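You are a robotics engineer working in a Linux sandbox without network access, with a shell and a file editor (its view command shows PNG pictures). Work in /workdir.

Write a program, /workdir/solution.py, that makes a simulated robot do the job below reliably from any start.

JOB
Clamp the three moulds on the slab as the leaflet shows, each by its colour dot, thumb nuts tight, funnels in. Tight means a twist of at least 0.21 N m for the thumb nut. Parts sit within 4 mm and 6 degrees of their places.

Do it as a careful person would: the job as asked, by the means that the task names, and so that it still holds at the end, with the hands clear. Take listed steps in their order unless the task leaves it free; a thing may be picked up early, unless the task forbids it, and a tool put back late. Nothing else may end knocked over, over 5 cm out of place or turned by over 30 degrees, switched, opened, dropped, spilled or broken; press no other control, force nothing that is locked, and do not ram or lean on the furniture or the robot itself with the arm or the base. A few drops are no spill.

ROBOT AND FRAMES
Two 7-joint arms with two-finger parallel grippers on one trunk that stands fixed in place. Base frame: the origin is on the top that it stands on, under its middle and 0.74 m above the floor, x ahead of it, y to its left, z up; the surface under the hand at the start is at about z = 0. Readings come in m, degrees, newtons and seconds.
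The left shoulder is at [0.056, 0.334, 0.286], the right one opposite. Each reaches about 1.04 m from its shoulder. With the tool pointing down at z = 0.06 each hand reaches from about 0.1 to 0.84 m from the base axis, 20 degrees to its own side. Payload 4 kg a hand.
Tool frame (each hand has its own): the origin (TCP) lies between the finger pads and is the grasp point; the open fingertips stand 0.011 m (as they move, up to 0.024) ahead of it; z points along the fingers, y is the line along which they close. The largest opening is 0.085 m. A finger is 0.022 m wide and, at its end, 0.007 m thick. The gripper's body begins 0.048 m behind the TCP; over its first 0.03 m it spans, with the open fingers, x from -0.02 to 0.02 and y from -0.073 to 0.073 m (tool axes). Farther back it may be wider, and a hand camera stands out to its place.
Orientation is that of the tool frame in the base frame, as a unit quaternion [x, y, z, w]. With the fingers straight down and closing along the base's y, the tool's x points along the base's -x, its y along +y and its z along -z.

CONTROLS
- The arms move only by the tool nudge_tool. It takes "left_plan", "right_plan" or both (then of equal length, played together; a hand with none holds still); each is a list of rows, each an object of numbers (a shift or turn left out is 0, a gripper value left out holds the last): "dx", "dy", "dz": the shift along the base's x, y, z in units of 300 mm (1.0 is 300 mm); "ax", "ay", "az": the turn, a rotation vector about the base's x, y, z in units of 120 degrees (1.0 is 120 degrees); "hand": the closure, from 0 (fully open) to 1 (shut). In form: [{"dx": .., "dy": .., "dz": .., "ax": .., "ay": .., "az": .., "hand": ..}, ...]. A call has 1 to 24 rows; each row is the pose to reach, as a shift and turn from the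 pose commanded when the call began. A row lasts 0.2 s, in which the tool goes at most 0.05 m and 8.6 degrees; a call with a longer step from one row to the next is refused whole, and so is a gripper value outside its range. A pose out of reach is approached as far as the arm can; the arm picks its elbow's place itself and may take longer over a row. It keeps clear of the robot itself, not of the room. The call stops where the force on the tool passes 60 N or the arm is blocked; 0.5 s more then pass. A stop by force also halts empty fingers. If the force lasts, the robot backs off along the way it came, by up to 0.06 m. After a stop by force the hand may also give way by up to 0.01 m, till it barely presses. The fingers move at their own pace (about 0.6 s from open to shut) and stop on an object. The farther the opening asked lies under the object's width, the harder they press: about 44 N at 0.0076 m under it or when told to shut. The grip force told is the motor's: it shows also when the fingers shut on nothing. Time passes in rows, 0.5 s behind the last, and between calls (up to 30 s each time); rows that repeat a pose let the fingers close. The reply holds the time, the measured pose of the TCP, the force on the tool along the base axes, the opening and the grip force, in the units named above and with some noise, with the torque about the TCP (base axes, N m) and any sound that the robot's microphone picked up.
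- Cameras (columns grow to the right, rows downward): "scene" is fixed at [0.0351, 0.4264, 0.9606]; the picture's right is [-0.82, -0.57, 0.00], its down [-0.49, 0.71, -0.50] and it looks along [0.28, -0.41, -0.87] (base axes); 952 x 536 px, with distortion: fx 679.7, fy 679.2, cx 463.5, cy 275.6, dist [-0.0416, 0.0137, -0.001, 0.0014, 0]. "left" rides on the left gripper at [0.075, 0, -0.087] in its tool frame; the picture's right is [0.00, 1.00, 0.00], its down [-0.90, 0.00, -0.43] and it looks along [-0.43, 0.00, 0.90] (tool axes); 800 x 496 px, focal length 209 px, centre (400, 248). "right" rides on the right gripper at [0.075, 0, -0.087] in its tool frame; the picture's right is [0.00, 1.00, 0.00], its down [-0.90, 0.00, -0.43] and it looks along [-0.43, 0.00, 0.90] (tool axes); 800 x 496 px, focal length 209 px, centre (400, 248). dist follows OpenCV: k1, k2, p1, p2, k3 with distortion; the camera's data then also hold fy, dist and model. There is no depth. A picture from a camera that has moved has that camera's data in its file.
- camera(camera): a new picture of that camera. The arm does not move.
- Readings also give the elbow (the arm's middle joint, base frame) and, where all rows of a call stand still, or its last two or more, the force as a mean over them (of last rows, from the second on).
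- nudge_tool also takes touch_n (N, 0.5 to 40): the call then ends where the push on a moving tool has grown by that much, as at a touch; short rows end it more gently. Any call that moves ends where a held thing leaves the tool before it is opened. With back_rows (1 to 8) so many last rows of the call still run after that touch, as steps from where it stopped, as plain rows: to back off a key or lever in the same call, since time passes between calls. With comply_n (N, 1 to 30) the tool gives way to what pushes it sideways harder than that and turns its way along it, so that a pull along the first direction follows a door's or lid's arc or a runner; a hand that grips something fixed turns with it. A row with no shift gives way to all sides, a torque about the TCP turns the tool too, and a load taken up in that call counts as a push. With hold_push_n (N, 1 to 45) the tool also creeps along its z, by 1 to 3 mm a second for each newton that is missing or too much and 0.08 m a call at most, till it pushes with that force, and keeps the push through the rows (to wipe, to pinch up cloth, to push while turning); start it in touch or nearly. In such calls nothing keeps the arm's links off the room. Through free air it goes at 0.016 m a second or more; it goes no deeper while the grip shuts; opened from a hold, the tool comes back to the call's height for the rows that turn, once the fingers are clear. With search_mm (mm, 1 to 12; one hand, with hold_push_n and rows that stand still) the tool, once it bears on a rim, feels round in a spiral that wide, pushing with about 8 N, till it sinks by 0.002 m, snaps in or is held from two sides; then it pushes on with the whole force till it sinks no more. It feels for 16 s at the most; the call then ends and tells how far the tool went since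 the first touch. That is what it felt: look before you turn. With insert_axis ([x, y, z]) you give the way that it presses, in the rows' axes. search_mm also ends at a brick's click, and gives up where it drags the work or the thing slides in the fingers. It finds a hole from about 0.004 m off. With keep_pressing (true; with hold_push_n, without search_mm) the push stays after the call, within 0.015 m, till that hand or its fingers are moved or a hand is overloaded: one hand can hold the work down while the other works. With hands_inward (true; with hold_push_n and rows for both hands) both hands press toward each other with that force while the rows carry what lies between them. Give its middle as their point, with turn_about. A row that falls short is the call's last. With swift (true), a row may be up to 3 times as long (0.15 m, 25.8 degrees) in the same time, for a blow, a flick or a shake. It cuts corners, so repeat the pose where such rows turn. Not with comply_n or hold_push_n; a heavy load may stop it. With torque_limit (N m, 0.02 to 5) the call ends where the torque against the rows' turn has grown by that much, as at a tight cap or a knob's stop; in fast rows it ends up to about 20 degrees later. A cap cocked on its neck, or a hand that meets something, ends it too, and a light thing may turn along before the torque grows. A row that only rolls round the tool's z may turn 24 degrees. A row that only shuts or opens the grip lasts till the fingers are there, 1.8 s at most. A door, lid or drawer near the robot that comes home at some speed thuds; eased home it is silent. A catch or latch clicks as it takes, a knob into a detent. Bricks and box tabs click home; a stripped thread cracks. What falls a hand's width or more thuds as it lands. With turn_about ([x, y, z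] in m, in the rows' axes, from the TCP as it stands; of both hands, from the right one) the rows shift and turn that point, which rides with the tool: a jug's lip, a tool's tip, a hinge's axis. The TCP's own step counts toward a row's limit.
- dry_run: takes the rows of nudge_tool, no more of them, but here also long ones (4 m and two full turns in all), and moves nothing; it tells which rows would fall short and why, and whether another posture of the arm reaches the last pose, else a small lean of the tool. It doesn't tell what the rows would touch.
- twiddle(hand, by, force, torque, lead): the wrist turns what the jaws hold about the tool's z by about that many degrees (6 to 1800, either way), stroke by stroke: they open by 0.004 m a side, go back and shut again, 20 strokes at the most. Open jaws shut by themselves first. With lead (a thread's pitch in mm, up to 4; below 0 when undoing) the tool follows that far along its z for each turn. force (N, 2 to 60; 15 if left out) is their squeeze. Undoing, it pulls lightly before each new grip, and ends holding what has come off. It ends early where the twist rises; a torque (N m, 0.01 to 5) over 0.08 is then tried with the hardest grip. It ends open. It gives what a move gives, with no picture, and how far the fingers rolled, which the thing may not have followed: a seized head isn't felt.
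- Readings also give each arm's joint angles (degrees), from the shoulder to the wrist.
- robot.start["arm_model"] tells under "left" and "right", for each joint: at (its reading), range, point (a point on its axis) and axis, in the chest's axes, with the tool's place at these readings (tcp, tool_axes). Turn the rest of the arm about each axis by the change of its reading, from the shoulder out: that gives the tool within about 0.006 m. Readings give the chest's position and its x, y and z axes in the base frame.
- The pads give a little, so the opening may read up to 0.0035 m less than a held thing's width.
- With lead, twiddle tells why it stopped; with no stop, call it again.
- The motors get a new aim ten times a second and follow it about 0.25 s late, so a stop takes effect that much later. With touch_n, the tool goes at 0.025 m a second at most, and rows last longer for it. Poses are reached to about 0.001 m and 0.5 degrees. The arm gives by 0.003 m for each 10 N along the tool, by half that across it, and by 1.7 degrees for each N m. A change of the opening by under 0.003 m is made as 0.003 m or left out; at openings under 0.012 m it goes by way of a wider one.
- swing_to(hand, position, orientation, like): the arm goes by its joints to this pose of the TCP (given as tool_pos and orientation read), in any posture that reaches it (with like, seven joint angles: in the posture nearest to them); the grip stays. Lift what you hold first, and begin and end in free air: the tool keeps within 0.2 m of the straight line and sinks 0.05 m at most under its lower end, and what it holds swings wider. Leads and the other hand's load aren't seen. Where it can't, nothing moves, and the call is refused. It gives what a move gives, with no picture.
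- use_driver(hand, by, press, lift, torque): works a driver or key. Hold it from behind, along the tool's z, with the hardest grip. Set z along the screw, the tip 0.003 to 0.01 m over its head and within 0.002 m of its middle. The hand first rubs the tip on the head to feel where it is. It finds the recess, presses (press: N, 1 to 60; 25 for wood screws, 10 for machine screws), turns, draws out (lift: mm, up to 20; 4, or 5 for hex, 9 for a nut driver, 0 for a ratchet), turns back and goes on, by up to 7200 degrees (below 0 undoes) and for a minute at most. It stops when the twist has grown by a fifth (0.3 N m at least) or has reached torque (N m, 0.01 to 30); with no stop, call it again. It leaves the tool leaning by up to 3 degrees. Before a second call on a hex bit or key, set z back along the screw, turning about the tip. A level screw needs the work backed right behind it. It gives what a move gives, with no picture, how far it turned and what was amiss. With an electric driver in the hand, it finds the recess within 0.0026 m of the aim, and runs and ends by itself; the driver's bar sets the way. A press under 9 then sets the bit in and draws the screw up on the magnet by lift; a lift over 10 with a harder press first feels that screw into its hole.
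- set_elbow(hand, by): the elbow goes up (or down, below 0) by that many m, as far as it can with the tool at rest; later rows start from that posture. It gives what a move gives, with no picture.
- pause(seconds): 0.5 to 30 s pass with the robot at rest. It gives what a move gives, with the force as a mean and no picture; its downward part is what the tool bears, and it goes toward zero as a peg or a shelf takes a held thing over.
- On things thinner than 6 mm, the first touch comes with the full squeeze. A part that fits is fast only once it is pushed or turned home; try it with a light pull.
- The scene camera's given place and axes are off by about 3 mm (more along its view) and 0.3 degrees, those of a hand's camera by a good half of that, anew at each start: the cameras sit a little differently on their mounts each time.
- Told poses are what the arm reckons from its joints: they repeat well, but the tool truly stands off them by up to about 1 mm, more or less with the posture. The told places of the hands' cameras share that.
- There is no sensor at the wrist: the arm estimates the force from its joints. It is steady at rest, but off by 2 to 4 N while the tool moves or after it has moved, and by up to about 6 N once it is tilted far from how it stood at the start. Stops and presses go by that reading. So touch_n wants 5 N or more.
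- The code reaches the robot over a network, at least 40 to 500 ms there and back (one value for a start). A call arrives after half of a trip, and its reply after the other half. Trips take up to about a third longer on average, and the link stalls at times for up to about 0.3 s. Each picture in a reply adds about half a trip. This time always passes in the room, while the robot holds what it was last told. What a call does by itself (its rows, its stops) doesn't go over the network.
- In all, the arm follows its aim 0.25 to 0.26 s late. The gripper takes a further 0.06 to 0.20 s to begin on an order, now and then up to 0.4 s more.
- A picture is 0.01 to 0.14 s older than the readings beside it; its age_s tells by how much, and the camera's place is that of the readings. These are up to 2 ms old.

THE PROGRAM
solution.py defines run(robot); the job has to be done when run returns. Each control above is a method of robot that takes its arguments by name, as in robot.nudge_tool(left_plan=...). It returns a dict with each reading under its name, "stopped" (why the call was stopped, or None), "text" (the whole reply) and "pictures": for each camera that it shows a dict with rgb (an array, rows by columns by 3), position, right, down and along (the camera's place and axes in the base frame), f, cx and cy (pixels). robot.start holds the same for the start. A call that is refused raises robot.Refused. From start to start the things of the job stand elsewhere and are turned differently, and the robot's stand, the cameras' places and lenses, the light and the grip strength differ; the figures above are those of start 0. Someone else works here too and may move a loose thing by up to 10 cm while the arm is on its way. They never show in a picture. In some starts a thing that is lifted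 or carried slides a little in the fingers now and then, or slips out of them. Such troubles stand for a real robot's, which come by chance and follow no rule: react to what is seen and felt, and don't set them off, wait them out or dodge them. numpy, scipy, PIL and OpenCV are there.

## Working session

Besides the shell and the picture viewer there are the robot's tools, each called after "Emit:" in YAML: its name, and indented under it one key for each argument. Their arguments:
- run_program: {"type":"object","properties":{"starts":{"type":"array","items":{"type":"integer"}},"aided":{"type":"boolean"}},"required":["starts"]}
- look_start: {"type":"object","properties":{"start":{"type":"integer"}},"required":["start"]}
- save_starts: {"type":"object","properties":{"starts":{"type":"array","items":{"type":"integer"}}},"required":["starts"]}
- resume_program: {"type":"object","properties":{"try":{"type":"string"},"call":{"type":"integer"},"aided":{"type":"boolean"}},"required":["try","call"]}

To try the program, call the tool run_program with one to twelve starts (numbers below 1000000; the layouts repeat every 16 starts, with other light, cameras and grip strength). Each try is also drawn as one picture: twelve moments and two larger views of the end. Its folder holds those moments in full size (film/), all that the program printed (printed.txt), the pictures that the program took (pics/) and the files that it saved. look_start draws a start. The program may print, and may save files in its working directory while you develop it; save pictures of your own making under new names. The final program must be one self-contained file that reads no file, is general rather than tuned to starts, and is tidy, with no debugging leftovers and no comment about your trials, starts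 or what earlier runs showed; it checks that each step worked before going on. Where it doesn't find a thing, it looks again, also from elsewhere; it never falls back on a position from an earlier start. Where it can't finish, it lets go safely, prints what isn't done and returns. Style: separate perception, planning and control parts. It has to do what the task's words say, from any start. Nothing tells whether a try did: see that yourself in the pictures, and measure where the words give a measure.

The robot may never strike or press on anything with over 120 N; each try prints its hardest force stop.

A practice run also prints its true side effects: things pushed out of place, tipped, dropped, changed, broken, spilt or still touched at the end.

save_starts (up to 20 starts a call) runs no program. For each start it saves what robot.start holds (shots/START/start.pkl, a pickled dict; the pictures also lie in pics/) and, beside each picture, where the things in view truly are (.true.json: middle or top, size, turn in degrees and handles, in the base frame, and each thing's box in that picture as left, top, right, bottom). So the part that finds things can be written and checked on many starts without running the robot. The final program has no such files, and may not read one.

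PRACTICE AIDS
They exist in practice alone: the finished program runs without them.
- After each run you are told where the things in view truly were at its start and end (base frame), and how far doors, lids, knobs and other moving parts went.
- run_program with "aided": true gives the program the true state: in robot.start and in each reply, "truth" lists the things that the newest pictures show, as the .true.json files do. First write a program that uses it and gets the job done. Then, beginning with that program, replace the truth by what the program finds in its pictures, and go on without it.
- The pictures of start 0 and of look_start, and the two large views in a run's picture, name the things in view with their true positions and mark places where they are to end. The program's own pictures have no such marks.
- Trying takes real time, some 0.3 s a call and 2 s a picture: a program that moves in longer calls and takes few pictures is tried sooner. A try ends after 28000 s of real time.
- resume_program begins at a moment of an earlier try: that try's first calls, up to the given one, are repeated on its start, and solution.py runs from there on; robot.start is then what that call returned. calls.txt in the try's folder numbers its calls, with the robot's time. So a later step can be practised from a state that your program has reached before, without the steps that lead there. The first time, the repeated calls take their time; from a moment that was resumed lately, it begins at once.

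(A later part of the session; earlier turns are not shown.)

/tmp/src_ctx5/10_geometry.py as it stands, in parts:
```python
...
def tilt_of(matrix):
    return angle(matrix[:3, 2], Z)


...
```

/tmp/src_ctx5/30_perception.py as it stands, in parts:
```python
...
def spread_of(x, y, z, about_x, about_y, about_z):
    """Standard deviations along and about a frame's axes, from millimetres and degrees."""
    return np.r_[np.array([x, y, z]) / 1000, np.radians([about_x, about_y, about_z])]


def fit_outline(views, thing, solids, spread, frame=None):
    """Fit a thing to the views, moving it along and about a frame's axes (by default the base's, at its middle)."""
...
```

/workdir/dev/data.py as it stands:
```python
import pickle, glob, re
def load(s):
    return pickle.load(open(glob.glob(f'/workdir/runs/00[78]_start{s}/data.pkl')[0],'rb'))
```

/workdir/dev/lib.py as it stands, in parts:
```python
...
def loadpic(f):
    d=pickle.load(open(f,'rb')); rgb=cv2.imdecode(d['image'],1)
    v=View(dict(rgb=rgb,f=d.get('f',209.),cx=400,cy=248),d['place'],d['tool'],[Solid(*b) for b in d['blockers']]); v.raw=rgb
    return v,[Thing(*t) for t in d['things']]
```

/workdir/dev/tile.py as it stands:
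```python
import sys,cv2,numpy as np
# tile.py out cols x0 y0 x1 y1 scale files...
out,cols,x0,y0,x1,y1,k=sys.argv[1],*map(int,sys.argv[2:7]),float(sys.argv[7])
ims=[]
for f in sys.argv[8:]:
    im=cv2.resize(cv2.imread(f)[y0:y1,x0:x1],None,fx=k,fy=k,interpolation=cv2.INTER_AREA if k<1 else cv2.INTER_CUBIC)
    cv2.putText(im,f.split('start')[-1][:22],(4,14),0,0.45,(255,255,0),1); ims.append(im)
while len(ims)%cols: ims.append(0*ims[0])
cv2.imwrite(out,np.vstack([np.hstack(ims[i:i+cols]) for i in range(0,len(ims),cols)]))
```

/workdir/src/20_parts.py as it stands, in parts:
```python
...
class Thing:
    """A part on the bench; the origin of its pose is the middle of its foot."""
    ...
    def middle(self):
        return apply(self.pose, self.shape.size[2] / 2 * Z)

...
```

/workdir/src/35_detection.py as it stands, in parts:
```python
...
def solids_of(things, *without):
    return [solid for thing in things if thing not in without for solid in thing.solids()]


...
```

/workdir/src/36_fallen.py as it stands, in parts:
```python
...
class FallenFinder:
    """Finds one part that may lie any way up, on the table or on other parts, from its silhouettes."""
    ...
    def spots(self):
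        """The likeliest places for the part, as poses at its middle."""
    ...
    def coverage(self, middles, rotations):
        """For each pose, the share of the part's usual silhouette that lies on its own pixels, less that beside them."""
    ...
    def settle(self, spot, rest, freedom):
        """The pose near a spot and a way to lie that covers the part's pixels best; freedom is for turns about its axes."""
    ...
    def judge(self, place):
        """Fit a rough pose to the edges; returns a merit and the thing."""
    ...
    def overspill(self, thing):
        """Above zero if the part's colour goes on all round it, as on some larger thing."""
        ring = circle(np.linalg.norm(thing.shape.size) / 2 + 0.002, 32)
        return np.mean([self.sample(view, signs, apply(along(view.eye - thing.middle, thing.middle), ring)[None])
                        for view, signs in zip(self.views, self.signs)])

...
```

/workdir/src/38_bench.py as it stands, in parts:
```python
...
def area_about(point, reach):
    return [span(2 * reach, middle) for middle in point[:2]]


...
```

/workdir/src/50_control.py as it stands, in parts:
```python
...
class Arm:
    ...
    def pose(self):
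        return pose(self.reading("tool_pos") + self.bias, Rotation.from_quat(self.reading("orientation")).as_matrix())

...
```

```bash
cd /workdir; grep -B8 "TROUBLE the nut" runs/018_start211/log.txt | cut -c1-150; sed -n 266,280p runs/018_start217/log.txt | grep "pic o"; grep -h "after: nut" runs/018_start*/log.txt | awk '{print $5}' | sort -n | tr '\n' ' '; cat src/30_perception.py src/35_detection.py
```

```text
 572 #338 loose nut 0.89 64 0
 572 #338   pic o047
 572 #338 pick nut True d[0.1 1.0 -0.0] r[0.0 -0.0 0.0]
 574 #340 loose nut 0.80 64 0
 574 #340 LOST nut
 574 #340 loose nut 0.84 64 0
 574 #340   pic o048
 574 #340 pick nut False d[0.1 1.0 -0.0] r[0.0 -0.0 0.0]
 574 #340 TROUBLE the nut is not where it was
1132 #402   pic o055
1134 #404   pic o056
1197 #422   pic o057
1197 #422   pic o058
1197 #422   pic o059
1228 #429   pic o060
0.83 0.88 0.94 0.94 0.95 0.95 0.95 0.97 0.97 0.97 0.97 0.98 0.98 0.98 0.98 1.00 1.00 1.00 1.00 1.00 1.00 1.00 1.00 # ============================================================================
# Perception: pictures, colours and the fit of a part's outline
# ============================================================================

# Each material's tint: its warmth (red over blue) and its greenness, in logarithms.
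TINTS = {"table": (0, 0.238), "grey": (0.01, 0.035), "wood": (0.3, 0.095), "brown": (0.31, 0), "yellow": (0.68, 0.42),
         "pink": (0.19, -0.42), "blue": (-0.5, 0.22), "teal": (-0.24, 0.31)}
MATERIALS = list(TINTS)
AKIN = {"wood": "brown", "brown": "wood"}  # in strong light one can pass for the other
UNSEEN = 255


def is_among(labels, *materials):
    return np.isin(labels, [MATERIALS.index(material) for material in materials if material])


class View:
    """A picture from a hand's camera, with its place and the robot's parts that block it."""

    def __init__(self, picture, place, tool, blockers):
        self.place, self.tool, self.blockers = place, tool, blockers
        self.focal, self.centre = picture["f"], np.array([picture["cx"], picture["cy"]]) - 0.5
        self.image = cv2.GaussianBlur(picture["rgb"].astype(np.float32), (0, 0), 0.6)
        tint = np.log(cv2.GaussianBlur(self.image, (0, 0), 0.6) + 4) @ np.float32([[0.5, -0.5], [0, 1], [-0.5, -0.5]])
        tints = np.float32(list(TINTS.values()))
        self.labels = np.uint8(((tint - self.cast(tint)) @ tints.T - (tints ** 2).sum(1) / 2).argmax(2))

    def cast(self, tint):
        """The colour cast of the light and the camera, judged by the table; some of its greenness is lost to sheen."""
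        ground, tint = self.ground(), tint[1::4, 1::4]
        middle = (np.abs(ground[..., :2] - (0.4, 0)) < (0.35, 0.62)).all(2)
        table = tint[middle & (np.abs(tint - TINTS["table"]) < (0.3, 0.1)).all(2)]
        return np.float32((np.median(table, 0) - TINTS["table"]) * (1, 0.65) if len(table) > 100 else (0, 0))

    def ground(self):
        """Where the ray through every fourth pixel meets the table's plane."""
        height, width = self.image.shape[:2]
        pixels = np.stack(np.meshgrid(np.arange(1.5, width, 4), np.arange(1.5, height, 4)), -1)
        rays = np.dstack([(pixels - self.centre) / self.focal, np.ones(pixels.shape[:2])]) @ self.place[:3, :3].T
        return self.eye + rays * (self.eye[2] / np.maximum(-rays[..., 2:], 0.15))

    @property
    def eye(self):
        return self.place[:3, 3]

    def depth(self, points):
        return (points - self.eye) @ self.place[:3, 2]

    def project(self, points):
        local = (points - self.eye) @ self.place[:3, :3]
        return self.focal * local[..., :2] / np.maximum(local[..., 2:], 1e-3) + self.centre

    def shows(self, points, solids=(), grow=0.0015):
        """Whether each point is in the picture, with neither the robot nor a solid before it."""
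        pixels = self.project(points)
        shown = (self.depth(points) > 0.03) & ((pixels > 3) & (pixels < np.array(self.image.shape[1::-1]) - 4)).all(1)
        for solid in itertools.chain(self.blockers, solids):
            if shown.any():
                shown[shown] = ~solid.hides(self.eye, points[shown], grow)
        return shown

    def colours(self, pixels):
        return cv2.remap(self.image, pixels.astype(np.float32), None, cv2.INTER_CUBIC, borderMode=cv2.BORDER_REPLICATE)

    def shades(self, points):
        """The logarithm of the brightness at some points."""
        return np.log(self.colours(self.project(points)[None])[0].mean(1).clip(0) + 4)

    @cached_property
    def open_labels(self):
        """The labels, with UNSEEN wherever the robot hides the table."""
        ground = self.ground()
        shown = np.uint8(self.shows(ground.reshape(-1, 3), grow=0.003).reshape(ground.shape[:2]))
        return np.where(cv2.resize(shown, self.labels.shape[::-1], interpolation=cv2.INTER_NEAREST), self.labels, UNSEEN)

    def labels_at(self, points, labels=None):
        labels = self.open_labels if labels is None else labels
        return cv2.remap(labels, self.project(points).astype(np.float32), None, cv2.INTER_NEAREST, borderValue=UNSEEN)

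    def is_made_of(self, pixels, *materials):
        columns, rows = np.moveaxis(np.clip(np.rint(pixels), 0, np.array(self.labels.shape[::-1]) - 1).astype(int), -1, 0)
        return is_among(self.labels[rows, columns], *materials)


class Trace:
    """A thing's outline as some views should show it, with the edges found across each of its points."""

    STEP = 0.25  # pixels between the samples across the outline

    def __init__(self, views, thing, solids, reach):
        self.offsets = np.arange(-reach, reach + self.STEP, self.STEP)
        parts = [self.sample(view, thing, solids) for view in views]
        self.points, self.slopes, self.contrast, self.strength = (np.concatenate(part) for part in zip(*parts))
        self.view_index = np.repeat(np.arange(len(views)), [len(part[0]) for part in parts])

    def sample(self, view, thing, solids):
        rows = thing.shape.outline(apply(inverse(thing.pose), view.eye))
        rows = rows[view.shows(apply(thing.pose, rows[:, :3]), solids)]
        if not len(rows):
            return (np.zeros((0, 3)),) * 2 + (np.zeros((0, len(self.offsets))),) * 2
        points, rotation = apply(thing.pose, rows[:, :3]), thing.pose[:3, :3]
        pixels = view.project(points)
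        rates = (view.project(points[:, None] + 1e-5 * np.eye(3)) - pixels[:, None]) / 1e-5
        normals = unit(np.einsum("ni,nij->nj", rows[:, 3:6] @ rotation.T, rates))[:, ::-1] * [1, -1]
        slopes = np.einsum("nij,nj->ni", rates, normals)
        outward = np.where((slopes * (rows[:, 6:9] @ rotation.T)).sum(1, keepdims=True) < 0, -1, 1)
        normals, slopes = normals * outward, slopes * outward

        def across(extra):
            return pixels[:, None] + (self.offsets + extra)[:, None] * normals[:, None]

        inner, outer = view.colours(across(-0.5)), view.colours(across(0.5))
        contrast = np.where(rows[:, 9:] == MOUTH, (inner - outer).mean(2).clip(0), np.linalg.norm(outer - inner, axis=2))
        relative = contrast / ((inner + outer).mean(2) / 2 + 25)
        materials = thing.material, AKIN.get(thing.material)
        inside = view.is_made_of(across(-1.5), *materials) | view.is_made_of(across(-2.5), *materials)
        outside = ~view.is_made_of(across(2.5), thing.material) | (rows[:, 9:] != SILHOUETTE)
        strength = relative / (relative + 0.12) * (0.25 + inside * (0.4 + 0.35 * outside))
        return points, slopes, contrast, strength

    def rates(self, frame):
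        """Pixels by which each point crosses its edge for a shift along and a turn about a frame's axes."""
        return np.hstack([self.slopes @ frame[:3, :3], np.cross(self.points - frame[:3, 3], self.slopes) @ frame[:3, :3]])

    def search(self, rates, spread):
        """The step, within about twice the spread, that lays the outline on the strongest edges."""
        random = np.random.default_rng(0)
        pick = slice(None, None, len(rates) // 200 + 1)
        rates, rows = rates[pick], np.arange(len(rates[pick]))
        steps = random.standard_normal((2400, 6)) * spread * np.linspace(0, 1.3, 2400)[:, None] ** 0.3
        for blur in (2.0, 1.2, 0.6, 0.3):
            strength = ndimage.gaussian_filter1d(self.strength[pick], blur / self.STEP, axis=1)
            index = np.clip(np.rint((steps @ rates.T - self.offsets[0]) / self.STEP), 0, len(self.offsets) - 1)
            score = strength[rows, index.astype(int)].mean(1) - 0.002 * ((steps / spread) ** 2).sum(1)
            best = steps[np.argsort(-score)[:30]]
            scatter = np.linalg.cholesky(np.linalg.inv(rates.T @ rates / len(rates) / (0.4 * blur) ** 2 + np.diag(4 / spread ** 2)))
            steps = np.vstack([best, np.repeat(best, 30, 0) + random.standard_normal((900, 6)) @ scatter.T])
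        return best[0]

    def edges(self, width):
        """Each point's offset to its nearest clear edge, and that edge's weight."""
        peaks = (self.contrast == ndimage.maximum_filter1d(self.contrast, 5, axis=1)) * self.strength
        peaks = peaks * np.exp(-0.5 * (self.offsets / width) ** 2)
        rows, index = np.arange(len(peaks)), peaks[:, 2:-2].argmax(1) + 2
        before, at, after = (self.contrast[rows, index + step] for step in (-2, 0, 2))
        fine = np.clip((before - after) / np.minimum(2 * (before - 2 * at + after), -1e-6), -0.5, 0.5)
        return self.offsets[index] + 2 * self.STEP * fine, self.strength[rows, index]

    def solve(self, rates, spread, drift, width):
        """The robust least-squares step towards the edges, and its covariance; drift is the step so far."""
        offsets, weights = self.edges(width)
        step = np.zeros(len(spread))
        for _ in range(5):
            trust = weights ** 2 / (1 + ((offsets - rates @ step) / (0.6 * width)) ** 2) ** 2 / 0.4 ** 2
            covariance = np.linalg.inv(rates.T @ (rates * trust[:, None]) + np.diag(spread ** -2.0))
            step = covariance @ (rates.T @ (trust * offsets) - drift / spread ** 2)
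        return step, covariance

    def agreement(self):
        """The share of the outline that lies on an edge, with the thing's colour inside it."""
        offsets, weights = self.edges(1.0)
        return float(((np.abs(offsets) < 1.1) & (weights > 0.2)).mean())


@dataclass
class Fit:
    pose: np.ndarray
    agreement: float = 0.0
    points: int = 0
    errors: np.ndarray = field(default_factory=lambda: np.full(6, np.inf))
    cautious: np.ndarray = None  # the pose moved only in the ways that the view shows well


def spread_of(x, y, z, about_x, about_y, about_z):
    """Standard deviations along and about a frame's axes, from millimetres and degrees."""
    return np.r_[np.array([x, y, z]) / 1000, np.radians([about_x, about_y, about_z])]


def fit_outline(views, thing, solids, spread, frame=None):
    """Fit a thing to the views, moving it along and about a frame's axes (by default the base's, at its middle)."""
    trial = replace(thing)
    frame = pose(thing.middle) if frame is None else frame
    radius = np.linalg.norm(thing.shape.size) / 2
    nearest = max(min(np.linalg.norm(view.eye - thing.middle) for view in views), 0.08)
    wide = np.clip(2.2 * (spread[:3].max() + radius * spread[3:].max()) * views[0].focal / nearest, 4, 30)
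    drift = np.zeros(6)
    for reach, width in ((wide, None), (5, None), (3, 1.2), (3, 0.8), (3, 0.6)):
        trace = Trace(views, trial, solids, reach)
        if len(trace.points) < 8:
            return Fit(thing.pose)
        rates = trace.rates(frame)
        if width is None:
            step = trace.search(rates, spread if reach == wide else np.minimum(spread, spread_of(1, 1, 1, 2, 2, 2)))
        else:
            step, covariance = trace.solve(rates, spread, drift, width)
        drift += step
        trial.pose = frame @ twist(drift) @ inverse(frame) @ thing.pose
    prior = np.diag((spread / 2.5) ** 2)
    cautious = frame @ twist(prior @ np.linalg.solve(prior + 20 * covariance, drift)) @ inverse(frame) @ thing.pose
    return Fit(trial.pose, trace.agreement(), len(trace.points), np.sqrt(np.diag(covariance)), cautious)


# ============================================================================
# Perception: finding the parts and everything else that stands on the table
# ============================================================================

WORK_AREA = ((-0.15, 1.02), (-0.85, 0.85))
CUP = 0.038  # the height of the middle of a funnel's cup
POOR_AGREEMENT, GOOD_AGREEMENT, CLOSE_AGREEMENT = 0.5, 0.6, 0.8


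def grid(area, cell, height=0.0):
    xs, ys = (np.arange(low, high, cell) for low, high in area)
    return np.stack(np.broadcast_arrays(xs[:, None], ys, height), -1)


class TopView:
    """What several views agree on about an area of the table, as seen from straight above."""

    CELL = 0.003

    def __init__(self, views, area):
        self.views, self.ground, self.layers = views, grid(area, self.CELL), {}
        self.weights = [np.linalg.norm(self.ground - view.eye, axis=2) ** -3 for view in views]

    def labels(self, heights):
        """Each view's labels at these heights over each cell."""
        for height in set(heights) - set(self.layers):
            self.layers[height] = [view.labels_at(self.ground + height * Z) for view in self.views]
        return np.stack([self.layers[height] for height in heights], 1)

    def evidence(self, material, heights, backdrops):
        """For each cell, how surely the material (None for any) fills it and how surely it lies bare, from 1 to -1."""
        labels = self.labels(heights)
        seen = (labels != UNSEEN).all(1) * np.array(self.weights)
        bare = is_among(labels, *backdrops)
        likeness = is_among(labels, material) + 0.6 * is_among(labels, AKIN.get(material)) if material else ~bare
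        filled, bare = (likeness.min(1) * seen).sum(0) / np.maximum(seen.sum(0), 1e-6), bare.any((0, 1))
        known = seen.any(0)
        return np.float32(known * (2 * filled - 1)), np.float32(known * (2 * bare * (1 - filled) - 1))

    def match(self, material, heights, solids, yaws, count, backdrops=("table",)):
        """The best places, as poses on the table, for a section through the solids at these heights."""
        filled, bare = self.evidence(material, heights, backdrops)
        radius = max(np.linalg.norm(solid.corners()[:, :2], axis=1).max() for solid in solids) + 0.015
        cells = np.arange(-int(radius / self.CELL), int(radius / self.CELL) + 1) * self.CELL
        section = np.stack(np.broadcast_arrays(cells[:, None], cells, np.mean(heights)), -1)
        scores = []
        for yaw in yaws:
            gap = np.min([solid.moved(turn(Z, yaw)).gap(section) for solid in solids], 0)
            inside, around = np.float32(gap < 0), np.float32((gap > 0.004) & (gap < 0.013))
            scores.append(cv2.filter2D(filled, -1, 0.6 * inside / inside.sum(), borderType=cv2.BORDER_CONSTANT)
                          + cv2.filter2D(bare, -1, 0.4 * around / around.sum(), borderType=cv2.BORDER_CONSTANT))
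        best, turns = np.max(scores, 0), np.argmax(scores, 0)
        peaks = np.argwhere((best == ndimage.maximum_filter(best, 9)) & (best > 0.3))
        places = []
        for peak in map(tuple, peaks[np.argsort(-best[tuple(peaks.T)])]):
            if len(places) < count and all(np.linalg.norm(self.ground[peak] - place[:3, 3]) > 0.02 for place in places):
                places.append(pose(self.ground[peak]) @ turn(Z, yaws[turns[peak]]))
        return places


def solids_of(things, *without):
    return [solid for thing in things if thing not in without for solid in thing.solids()]


def region_of(view, solids, margin, share=0.0):
    """The pixels that some solids cover, each grown by a margin and by a share of its size."""
    region = np.zeros(view.labels.shape, np.uint8)
    for solid in solids:
        corners = Solid(solid.place, solid.half + margin + share * solid.half.max(), solid.is_round).corners()
        corners = np.linspace(corners[:, None], corners, 9).reshape(-1, 3)
        corners = corners[view.depth(corners) > 0.02]
        if len(corners):
            cv2.fillConvexPoly(region, cv2.convexHull(np.rint(view.project(corners)).astype(np.int32)), 1)
    return region > 0


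def nearest_views(views, thing, solids, count=1):
    """The views that show most of the thing, and show it largest."""
    points = apply(thing.pose, thing.shape.edges[::5, :3])
    merits = np.array([view.shows(points, solids).mean() ** 2 / np.linalg.norm(view.eye - thing.middle) for view in views])
    return [views[index] for index in np.argsort(-merits)[:count] if merits[index] >= 0.4 * merits.max()]


def confirm(views, guess, things, spread):
    """Fit a guess in its best view and check it in the next best; returns a merit and the thing."""
    solids = [solid for other in things if distance(other.pose, guess.pose) < 0.3 for solid in other.solids()]
    best, *others = nearest_views(views, guess, solids, 3)
    fits = [fit_outline([best], guess, solids, spread)]
    if fits[0].points < 20 or fits[0].agreement < POOR_AGREEMENT:
        return 0.0, guess
    thing = Thing(guess.kind, fits[0].pose, guess.colour)
    fits += [fit_outline([view], thing, solids, np.minimum(spread, spread_of(2, 2, 1, 1, 1, 2))) for view in others]
    strays = [0] + [np.linalg.norm(replace(thing, pose=fit.pose).middle - thing.middle) for fit in fits[1:]]
    merits = [fit.agreement - 30 * max(stray - 0.003, 0) * (thing.kind in ROUND) for fit, stray in zip(fits, strays)]
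    return np.average(merits, weights=[fit.points for fit in fits]), thing


def pour_hole_score(views, thing):
    """Above zero for the narrow hole of a cover, below zero for the wide cavity of a block."""
    view = nearest_views(views, thing, ())[0]
    inner, middle, outer = (view.shades(apply(thing.pose, circle(radius, 24) + thing.shape.size[2] * Z)).mean()
                            for radius in (0.003, 0.0095, 0.0175))
    return (middle - inner) - 2 * (outer - middle)


def supports_under(point, things, play=0.003):
    """The heights at which a funnel standing about at this point may have its foot, the table's first."""
    heights = [0.0]
    for thing in things:
        x, y = apply(inverse(thing.pose), point)[:2]
        if thing.kind in ("bar", "holder") and (np.abs([x, y]) < thing.shape.size[:2] / 2 + play).all():
            top, to_hole = thing.pose[2, 3] + thing.shape.size[2], min(np.hypot(x - station, y) for station in STATIONS)
            heights += [top] + [top - SPOUT] * int(top > SPOUT and to_hole < play + 0.003)
    return heights


def lying_funnel(cup, yaw, tilt=LYING_TILT):
    return pose(cup) @ turn(Z, yaw) @ turn(Y, tilt) @ shift(z=-CUP)


class Finder:
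    """Finds the parts that are still missing in some views of an area."""

    def __init__(self, views, area, known):
        self.views, self.top, self.things = views, TopView(views, area), list(known)

    def find(self, wanted):
        """The things found for a list of kinds and colours."""
        known = len(self.things)
        for kind, heights, step in (("slab", (0.003, 0.018), 4), ("frame", (0.007,), 3),
                                    ("bar", (0.006,), 3), ("holder", (0.003, 0.024), 5)):
            if (kind, "") in wanted:
                self.find_long(kind, heights, step)
        for colour in COLOURS:
            self.find_mould_halves(colour, [kind for kind in ("block", "cover") if (kind, colour) in wanted])
        self.find_greys([kind for kind, _ in wanted if kind in ("nut", "funnel")])
        return self.things[known:]

    def is_taken(self, guess):
        """Whether a thing that looks like it is already known to be there."""
        alike = [thing for thing in self.things if thing.material in (guess.material, AKIN.get(guess.material))]
        return any(thing.bounds().gap(guess.middle) < 0.008 for thing in alike)

    def ranked(self, guesses, spread):
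        results = [confirm(self.views, guess, self.things, spread) for guess in guesses if not self.is_taken(guess)]
        return sorted((result for result in results if result[0] > POOR_AGREEMENT), key=lambda result: -result[0])

    def find_long(self, kind, heights, step):
        places = self.top.match(Thing(kind, np.eye(4)).material, heights, SHAPES[kind].solids, range(0, 180, step), 3)
        flips = (0, 180) if kind == "slab" else (0,)
        guesses = [Thing(kind, place @ turn(Z, flip)) for place in places for flip in flips]
        self.things += [thing for _, thing in self.ranked(guesses, spread_of(5, 5, 1, 0.2, 0.2, 2))[:1]]

    def find_mould_halves(self, colour, kinds):
        if not kinds:
            return
        places = self.top.match(colour, (0.003, 0.02), SHAPES["cover"].solids, range(0, 180, 15), 4)
        halves = []
        for place in places:
            guesses = [Thing("block", place @ turn(Z, yaw), colour) for yaw in (0, 90)]
            halves += self.ranked(guesses, spread_of(3, 3, 1, 0.2, 0.2, 8))[:1]
        halves = [thing for _, thing in sorted(halves, key=lambda half: -half[0])[:len(kinds)]]
        scores = [pour_hole_score(self.views, thing) for thing in halves]
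        for thing, score in zip(halves, scores):
            thing.kind = "cover" if score > (np.mean(scores) if len(halves) == 2 else 0) else "block"
            if thing.kind in kinds:
                self.things.append(thing)

    def find_greys(self, kinds):
        """Nuts and funnels; a funnel may stand, sit in the holder or lie on its side."""
        if not kinds:
            return
        disc, backdrops = [Solid.rod((0, 0, 0), (0, 0, 0.1), 0.014)], ("table", "wood", "brown")
        low, high, higher = (self.top.match("grey", heights, disc, (0,), len(kinds) + 4, backdrops)
                             for heights in ((0.012, 0.02), (0.032, 0.043), (0.044, 0.055)))
        results = []
        if "nut" in kinds:
            guesses = [Thing("nut", place @ turn(Z, yaw)) for place in low for yaw in (0, 30)]
            results += self.ranked(guesses, spread_of(3, 3, 1, 0.2, 0.2, 10))
        if "funnel" in kinds:
            guesses = [Thing("funnel", shift(z=height) @ place) for place in high + higher
                       for height in supports_under(place[:3, 3], self.things, 0.008)]
            results += self.ranked(guesses, spread_of(4, 4, 1, 0.2, 0.2, 0.2))
            guesses = [guess for place in low for guess in self.lying_guesses(place)]
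            results += self.ranked(guesses, spread_of(4, 4, 2, 3, 3, 12))
        kinds = list(kinds)
        for _, thing in sorted(results, key=lambda result: -result[0]):
            if thing.kind in kinds and not self.is_taken(thing) and self.has_its_shade(thing):
                kinds.remove(thing.kind)
                self.things.append(thing)

    def lying_guesses(self, place):
        """The three likeliest ways for a funnel to lie at a place."""
        spine = [(0.003, 0), (0.008, 0), (0.013, 0), (0.02, 0.008), (0.03, 0.014), (0.041, 0.016)]
        body = np.array([(0, side * radius, z) for z, radius in spine for side in (-1, 0, 1)])
        beyond = np.array([(0, side * radius, z) for z, radius in ((0.01, 0.011), (0.02, 0.017), (0.054, 0.008)) for side in (-1, 1)])
        cup = 0.019 + min(max(supports_under(place[:3, 3], self.things)), BAR)
        poses = [lying_funnel(apply(place @ turn(Z, yaw), (back, 0, cup)), yaw)
                 for yaw, back in itertools.product(range(0, 360, 15), (0.002, 0.007))]
        solids = solids_of([thing for thing in self.things if distance(thing.pose, place) < 0.2])
        scores = 0
        for model, weight in ((body, 1), (beyond, -0.4)):
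            points = np.array([apply(guess, model) for guess in poses])
            shown = np.array([view.shows(points.reshape(-1, 3), solids, -0.001).reshape(points.shape[:2]) for view in self.views])
            grey = is_among([view.labels_at(points) for view in self.views], "grey")
            scores += weight * (grey & shown).sum((0, 2)) / (shown.sum((0, 2)) + 1)
        chosen = []
        for index in np.argsort(-scores):
            if scores[index] > 0.45 and all(angle(poses[index][:3, 2], other[:3, 2]) > 35 for other in chosen):
                chosen.append(poses[index])
        return [Thing("funnel", guess) for guess in chosen[:3]]

    def has_its_shade(self, thing):
        """A nut is much darker than the table in places, and a funnel is lighter in places."""
        size = thing.shape.size
        body = np.vstack([circle(share * size[0] / 2, 24) + height * size[2] * Z for share, height in ((0.1, 1), (0.7, 0.7), (0.94, 0.97))])
        body, around = apply(thing.pose, body), circle(0.035, 24) + thing.middle * [1, 1, 0]
        views = nearest_views(self.views, thing, (), 3)
        if thing.kind == "nut":
            return any(view.shades(body).min() < np.median(view.shades(around)) - 0.4 for view in views)
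        return np.percentile(views[0].shades(body), 85) > np.percentile(views[0].shades(around), 30) + 0.1


def read_dots(views, slab):
    """The colours of the slab's dots along its x, or None if they do not show as three different ones."""
    colours = []
    for station in STATIONS:
        points = apply(slab.pose, circle(0.003, 8) + (station, DOT_Y, SLAB_TOP))
        labels = np.array([view.labels_at(points[None]) for view in views])
        votes = [is_among(labels, colour).sum() for colour in COLOURS]
        colours.append(COLOURS[np.argmax(votes)] if max(votes) > 3 else None)
    return colours if set(colours) == set(COLOURS) else None


class Clutter:
    """Whatever else stands on the table: the space over covered ground that no view has seen through."""

    CELL, LEVELS = 0.01, np.arange(0, 0.41, 0.01)
    TALLEST = 0.28

    def __init__(self, views, things, former=None):
        ground = grid(WORK_AREA, self.CELL)
        covered, empty = np.zeros(ground.shape[:2], bool), np.zeros(ground.shape[:2] + self.LEVELS.shape, bool)
        for view in views:
            labels = self.unexplained(view, things)
            covered |= view.labels_at(ground, labels) == 1
            for index in np.flatnonzero(self.LEVELS < view.eye[2] - 0.05):
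                empty[..., index] |= view.labels_at(ground + self.LEVELS[index] * Z, labels) == 0
        table = np.zeros(covered.shape, np.uint8)
        patches = ndimage.label(ndimage.binary_opening(empty[..., 0], np.ones((4, 4))))[0]
        bare = (patches > 0) & np.isin(patches, patches[np.linalg.norm(ground - (0.35, 0, 0), axis=2) < 0.35])
        if bare.any():
            cv2.fillConvexPoly(table, cv2.convexHull(np.argwhere(bare)[:, ::-1].astype(np.int32)), 1)
        self.ground, self.empty, self.table = ground, empty, table > 0
        heights = np.where(~empty & (self.LEVELS <= self.TALLEST), self.LEVELS, 0).max(2)
        if former:
            self.table |= former.table
            covered |= former.heights >= 0
            heights = np.where(former.heights >= 0, np.minimum(heights, former.heights), heights)
        covered = ndimage.binary_opening(covered & ~empty[..., 0] & self.table, np.ones((3, 3)))
        self.heights = np.where(covered, heights, -1.0)
        self.measure()

    def find_leaflet(self, views):
        """The leaflet, as the leaning board that best fills the largest covered patch, or None."""
        patches, count = ndimage.label(self.heights >= 0)
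        sizes = np.bincount(patches.ravel(), minlength=2)[1:]
        if sizes.max() * self.CELL ** 2 < 0.04:
            return None
        spots = self.ground[patches == sizes.argmax() + 1]
        middle, sides, turned = cv2.minAreaRect(np.float32(spots[:, :2]))
        spots = spots[np.linalg.norm(spots[:, :2] - middle, axis=1) < 0.08]
        across, up = np.linspace(-0.2, 0.2, 17), np.linspace(0.005, 0.3, 12)
        board = apply(LEAFLET_BOARD, [(x, y, 0) for x in across for y in up[[0, 5, 11]]] + [(x, y, 0) for x in across[::16] for y in up])
        fringe = apply(LEAFLET_BOARD, [(x, 0.005, 0.012) for x in across] + [(x * 1.11, y, 0) for x in across[::16] for y in up])
        results = []
        for facing in turned + 90 * (sides[1] > sides[0]) + np.array([0, 180]):
            places = [pose(spot) @ turn(Z, facing + aside) for aside in range(-12, 13, 2) for spot in spots]
            filled, clear = (ndimage.map_coordinates(self.empty, self.cells(np.array([apply(place, points) for place in places])),
                                                     order=0, mode="nearest").mean(1) for points in (board, fringe))
            scores = clear - 2 * filled
            merit, leaflet = confirm(views, Thing("leaflet", places[scores.argmax()]), [], spread_of(6, 6, 1, 0.2, 0.2, 2))
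            results.append((merit + scores.max(), leaflet))
        merit, leaflet = max(results, key=lambda result: result[0])
        return leaflet if merit > 1 else None

    @staticmethod
    def unexplained(view, things):
        """A picture of 0 for the table, 1 for anything unknown and UNSEEN for the robot and the parts."""
        other = cv2.morphologyEx(np.uint8(~is_among(view.labels, "table")), cv2.MORPH_OPEN, np.ones((4, 4)))
        known = (view.open_labels == UNSEEN) | region_of(view, solids_of(things), 0.006, 0.05)
        return np.where(known, np.uint8(UNSEEN), other)

    def measure(self):
        filled = self.LEVELS <= self.heights[..., None]
        self.gaps = ndimage.distance_transform_edt(~filled) * self.CELL - 0.008 if filled.any() else np.ones(filled.shape)

    def cells(self, points):
        return np.moveaxis((points - self.ground[0, 0]) / self.CELL, -1, 0)

    def gap(self, points):
        return ndimage.map_coordinates(self.gaps, self.cells(points), order=1, mode="nearest")

    def is_over_table(self, points):
        return ndimage.map_coordinates(self.table, self.cells(points)[:2], order=0).all()

    def forget(self, thing):
        """Take out what has turned out to be a part."""
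        part = thing.bounds().gap(self.ground + thing.middle[2] * Z) < 0.03
        if (self.heights[part] >= 0).any():
            self.heights[part] = -1.0
            self.measure()
```

```bash
cd /workdir; python3 dev/tile.py /tmp/a.png 3 250 100 850 650 0.85 runs/018_start217/o05[56]_pick.jpg runs/018_start217/o05[789]_search.jpg; cat dev/lib.py
```

```text
import sys, glob, pickle, time; sys.path.insert(0,'/workdir/dev')
for _f in sorted(glob.glob('/workdir/src/*.py')): exec(compile(open(_f).read(),_f,'exec'))
from data import load
LOG=DRAW=lambda *a:None
def D(o,r): return 'd[%s] r[%s]'%(' '.join('%.1f'%v for v in np.array(o)*1e3),' '.join('%.1f'%v for v in r))
def P6(T): return D(*difference(np.eye(4),T))
_run=run
exec(open('/workdir/dev/collect.py').read().split('def run')[0])
def mkview(p,mount=np.eye(4)):
    side=p['cam']; r=p['read']
    tool=pose(r[side+'_tool_pos'],Rotation.from_quat(r[side+'_orientation']).as_matrix())
    place=pose(p['position'],Rotation.from_matrix(np.column_stack([p['right'],p['down'],p['along']])).as_matrix())
    return View(p,place@mount,tool,[s.moved(tool) for s in hand_solids(r[side+'_finger_gap'])]+TRUNK)
def draw(view,things,scale=2,solids=()):
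    im=cv2.resize((255*(view.image/255).clip(0,1)**0.75).astype(np.uint8)[:,:,::-1],None,fx=scale,fy=scale,interpolation=cv2.INTER_CUBIC)
    for t in things:
        rows=t.shape.outline(apply(inverse(t.pose),view.eye)); P=apply(t.pose,rows[:,:3])
        ok=view.shows(P,[s for o in things if o is not t for s in o.solids()]+list(solids))
        for u in view.project(P[ok]): cv2.circle(im,tuple(np.round(((u+.5)*scale-.5)*4).astype(int)),4,(0,0,255),-1,shift=2)
    return im
WANTED=[(k,'') for k in('slab','frame','bar','holder','nut','nut','funnel','funnel','funnel')]+[(k,c) for k in('block','cover') for c in COLOURS]
def mkviews(d,sel):
    ch={s:Chain(d['model'][s],np.array(d['chest'])) for s in('left','right')}; out=[]
    for p in d['shots']:
        if p['cam']=='scene' or not sel(p): continue
        v=mkview(p); v.blockers=v.blockers[:-5]+[Solid(s.place,s.half+0.006,s.is_round) for s in TRUNK]
        for s,c in ch.items():
            pts,_,tool=c.forward(np.radians(p['read'][s+'_joint angles'])[None]); pts=pts[0]
            v.blockers+=[Solid.rod(c.shoulder*[1,1,0],c.shoulder+0.06*Z,0.058),Solid.rod(pts[1],pts[3],0.065),Solid.rod(pts[3],pts[5],0.06)]
            if s!=p['cam']: v.blockers.append(Solid.rod(pts[5],apply(tool[0],0.03*Z),0.1))
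        out.append(v)
    return out
def loadpic(f):
    d=pickle.load(open(f,'rb')); rgb=cv2.imdecode(d['image'],1)
    v=View(dict(rgb=rgb,f=d.get('f',209.),cx=400,cy=248),d['place'],d['tool'],[Solid(*b) for b in d['blockers']]); v.raw=rgb
    return v,[Thing(*t) for t in d['things']]
```

View /tmp/a.png

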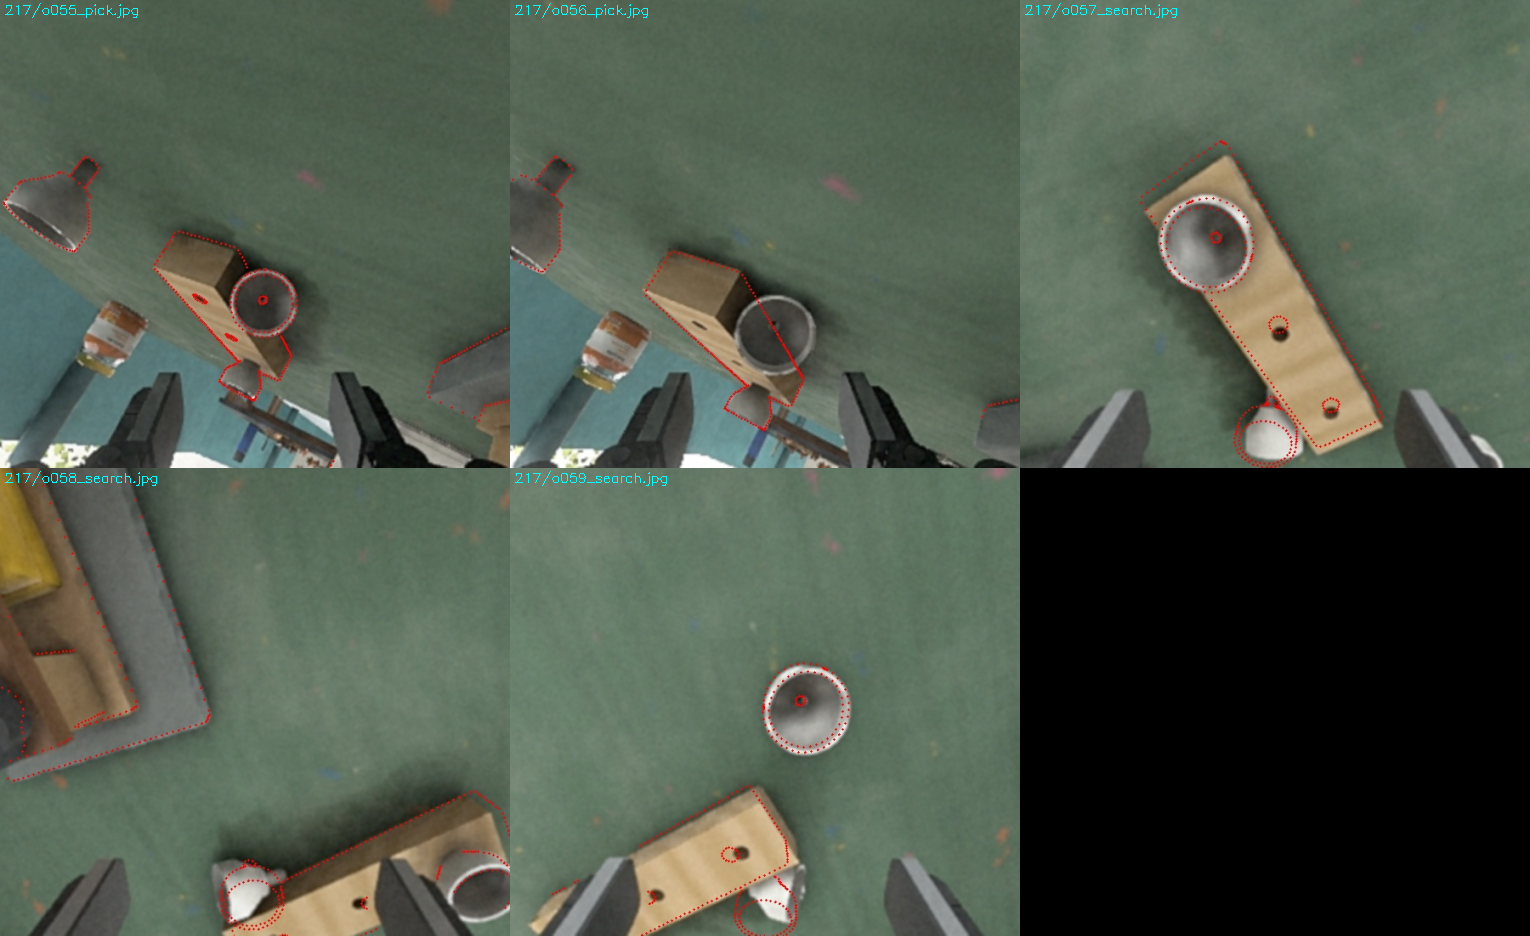

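```bash
cd /workdir; cat dev/sets.py | head -60; cat > /tmp/w/c1.py <<'E'
exec(open('/workdir/dev/lib.py').read())
vs=[loadpic('/workdir/runs/018_start217/o%03d.pkl'%i) for i in (57,58,59)]
things=vs[0][1][:-1]; views=[v for v,_ in vs]
F=FallenFinder(views,area_about([0.295,-0.281],0.088),things,'funnel','')
for spot in F.spots():
    print('spot',spot[:3,3].round(3))
    for way in [(np.eye(4),Z)]+[(r,X+Y+Z) for r in RESTS['funnel']]:
        p=F.settle(spot,*way); t0=Thing('funnel',p); m,t=F.judge(p)
        fit=fit_outline(views,t,solids_of(things),spread_of(.5,.5,.5,1,1,1))
        print('  ',round(tilt_of(way[0])),t0.middle.round(3),round(tilt_of(p)),'->',t.middle.round(3),round(tilt_of(t.pose)),'merit %.2f agr %.2f pts %d cov %.2f over %.2f'%(m,fit.agreement,fit.points,F.coverage(t.middle[None],Rotation.from_matrix(t.pose[None,:3,:3]))[0],F.overspill(t)))
cv2.imwrite('/tmp/a.png',np.hstack([np.vstack([np.uint8(v.image[150:400,250:550,::-1]),np.dstack([np.uint8((s[150:400,250:550]+1)*127)]*3)]) for v,s in zip(views,F.signs)]))
E
python3 /tmp/w/c1.py
```

```text
import json,os,re
def layout_truth(s):
    th={}
    for k in [s%16]+[k for k in range(300,360) if k%16==s%16]:
        for c in('scene','left','right'):
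            for t in json.load(open(f'/workdir/shots/{k}/pics/000_{c}.true.json'))['things']:
                if not any(n==t['name'] and np.hypot(p[0]-t['centre'][0],p[1]-t['centre'][1])<0.02 for n,p in th): th[(t['name'],tuple(t['centre']))]=t
    return list(th.values())
def picview(f):
    j=json.load(open(f[:-4]+'.json')); j['rgb']=cv2.imread(f)[:,:,::-1].copy()
    place=pose(j['position'],Rotation.from_matrix(np.column_stack([j['right'],j['down'],j['along']])).as_matrix()); tool=place@inverse(CAMERA_MOUNT)
    bl=[s.moved(tool) for s in hand_solids(FULL_OPENING)]+[Solid(s.place,s.half+0.004,s.is_round) for s in TRUNK]
    bl+=[Solid.rod((0.056,y,0),(0.056,y,0.36),0.075) for y in(-0.334,0.334)]
    v=View(j,place,tool,bl); v.raw=j['rgb']; v.file=f; return v
def survey_files(run):
    return sorted(f for f in glob.glob(run+'/pics/*.png') if 'scene' not in f and '/000_' not in f)[:8]
SURVEYS=[r for r in sorted(glob.glob('/workdir/runs/0*_start*')) if int(r.split('/')[-1][:3]) in (7,8,13,14,15)]
spot [ 0.283 -0.273  0.012]
   0 [ 0.291 -0.28   0.021] 0 -> [ 0.293 -0.278  0.013] 7 merit 0.00 agr 0.25 pts 279 cov 0.16 over -0.76
   0 [ 0.278 -0.285  0.015] 78 -> [ 0.276 -0.285  0.016] 77 merit 0.00 agr 0.45 pts 261 cov 0.65 over -0.78
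   66 [ 0.278 -0.285  0.015] 79 -> [ 0.276 -0.285  0.016] 78 merit 0.00 agr 0.43 pts 265 cov 0.66 over -0.78
   90 [ 0.289 -0.277  0.028] 163 -> [ 0.287 -0.277  0.028] 159 merit 0.00 agr 0.54 pts 208 cov 0.68 over -0.80
   180 [ 0.286 -0.282  0.028] 166 -> [ 0.285 -0.282  0.029] 162 merit 0.00 agr 0.51 pts 207 cov 0.70 over -0.80
spot [ 0.315 -0.217  0.102]
   0 [ 0.315 -0.228  0.088] 0 -> [ 0.316 -0.229  0.089] 11 merit 0.00 agr 0.28 pts 164 cov -0.23 over -0.44
   0 [ 0.312 -0.225  0.088] 41 -> [ 0.312 -0.227  0.09 ] 38 merit 0.00 agr 0.30 pts 139 cov -0.18 over -0.43
   66 [ 0.313 -0.224  0.09 ] 41 -> [ 0.312 -0.228  0.09 ] 37 merit 0.00 agr 0.32 pts 139 cov -0.18 over -0.43
   90 [ 0.326 -0.229  0.094] 72 -> [ 0.322 -0.233  0.094] 79 merit 0.00 agr 0.27 pts 112 cov -0.25 over -0.36
   180 [ 0.317 -0.222  0.101] 123 -> [ 0.317 -0.22   0.103] 116 merit 0.00 agr 0.41 pts 95 cov -0.20 over -0.30
spot [ 0.351 -0.301  0.102]
   0 [ 0.363 -0.316  0.086] 0 -> [ 0.365 -0.322  0.083] 8 merit 0.00 agr 0.14 pts 115 cov -0.31 over -0.33
   0 [ 0.367 -0.314  0.094] 44 -> [ 0.365 -0.317  0.093] 39 merit 0.00 agr 0.17 pts 105 cov -0.24 over -0.36
   66 [ 0.355 -0.308  0.1  ] 77 -> [ 0.354 -0.309  0.101] 71 merit 0.00 agr 0.18 pts 151 cov -0.25 over -0.34
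   90 [ 0.355 -0.308  0.1  ] 78 -> [ 0.354 -0.309  0.101] 70 merit 0.00 agr 0.19 pts 150 cov -0.25 over -0.34
   180 [ 0.358 -0.31   0.098] 108 -> [ 0.361 -0.311  0.096] 112 merit 0.00 agr 0.13 pts 97 cov -0.25 over -0.36
spot [ 0.267 -0.341  0.102]
   0 [ 0.272 -0.356  0.08 ] 0 -> [ 0.271 -0.36   0.077] 6 merit 0.00 agr 0.09 pts 101 cov -0.31 over -0.31
   0 [ 0.277 -0.349  0.08 ] 23 -> [ 0.277 -0.353  0.077] 30 merit 0.00 agr 0.10 pts 110 cov -0.26 over -0.42
   66 [ 0.271 -0.342  0.093] 78 -> [ 0.271 -0.34   0.095] 74 merit 0.00 agr 0.19 pts 135 cov -0.24 over -0.32
   90 [ 0.271 -0.343  0.094] 76 -> [ 0.27  -0.341  0.096] 76 merit 0.00 agr 0.19 pts 134 cov -0.25 over -0.31
   180 [ 0.27  -0.345  0.095] 123 -> [ 0.274 -0.348  0.095] 123 merit 0.00 agr 0.24 pts 89 cov -0.26 over -0.37
```

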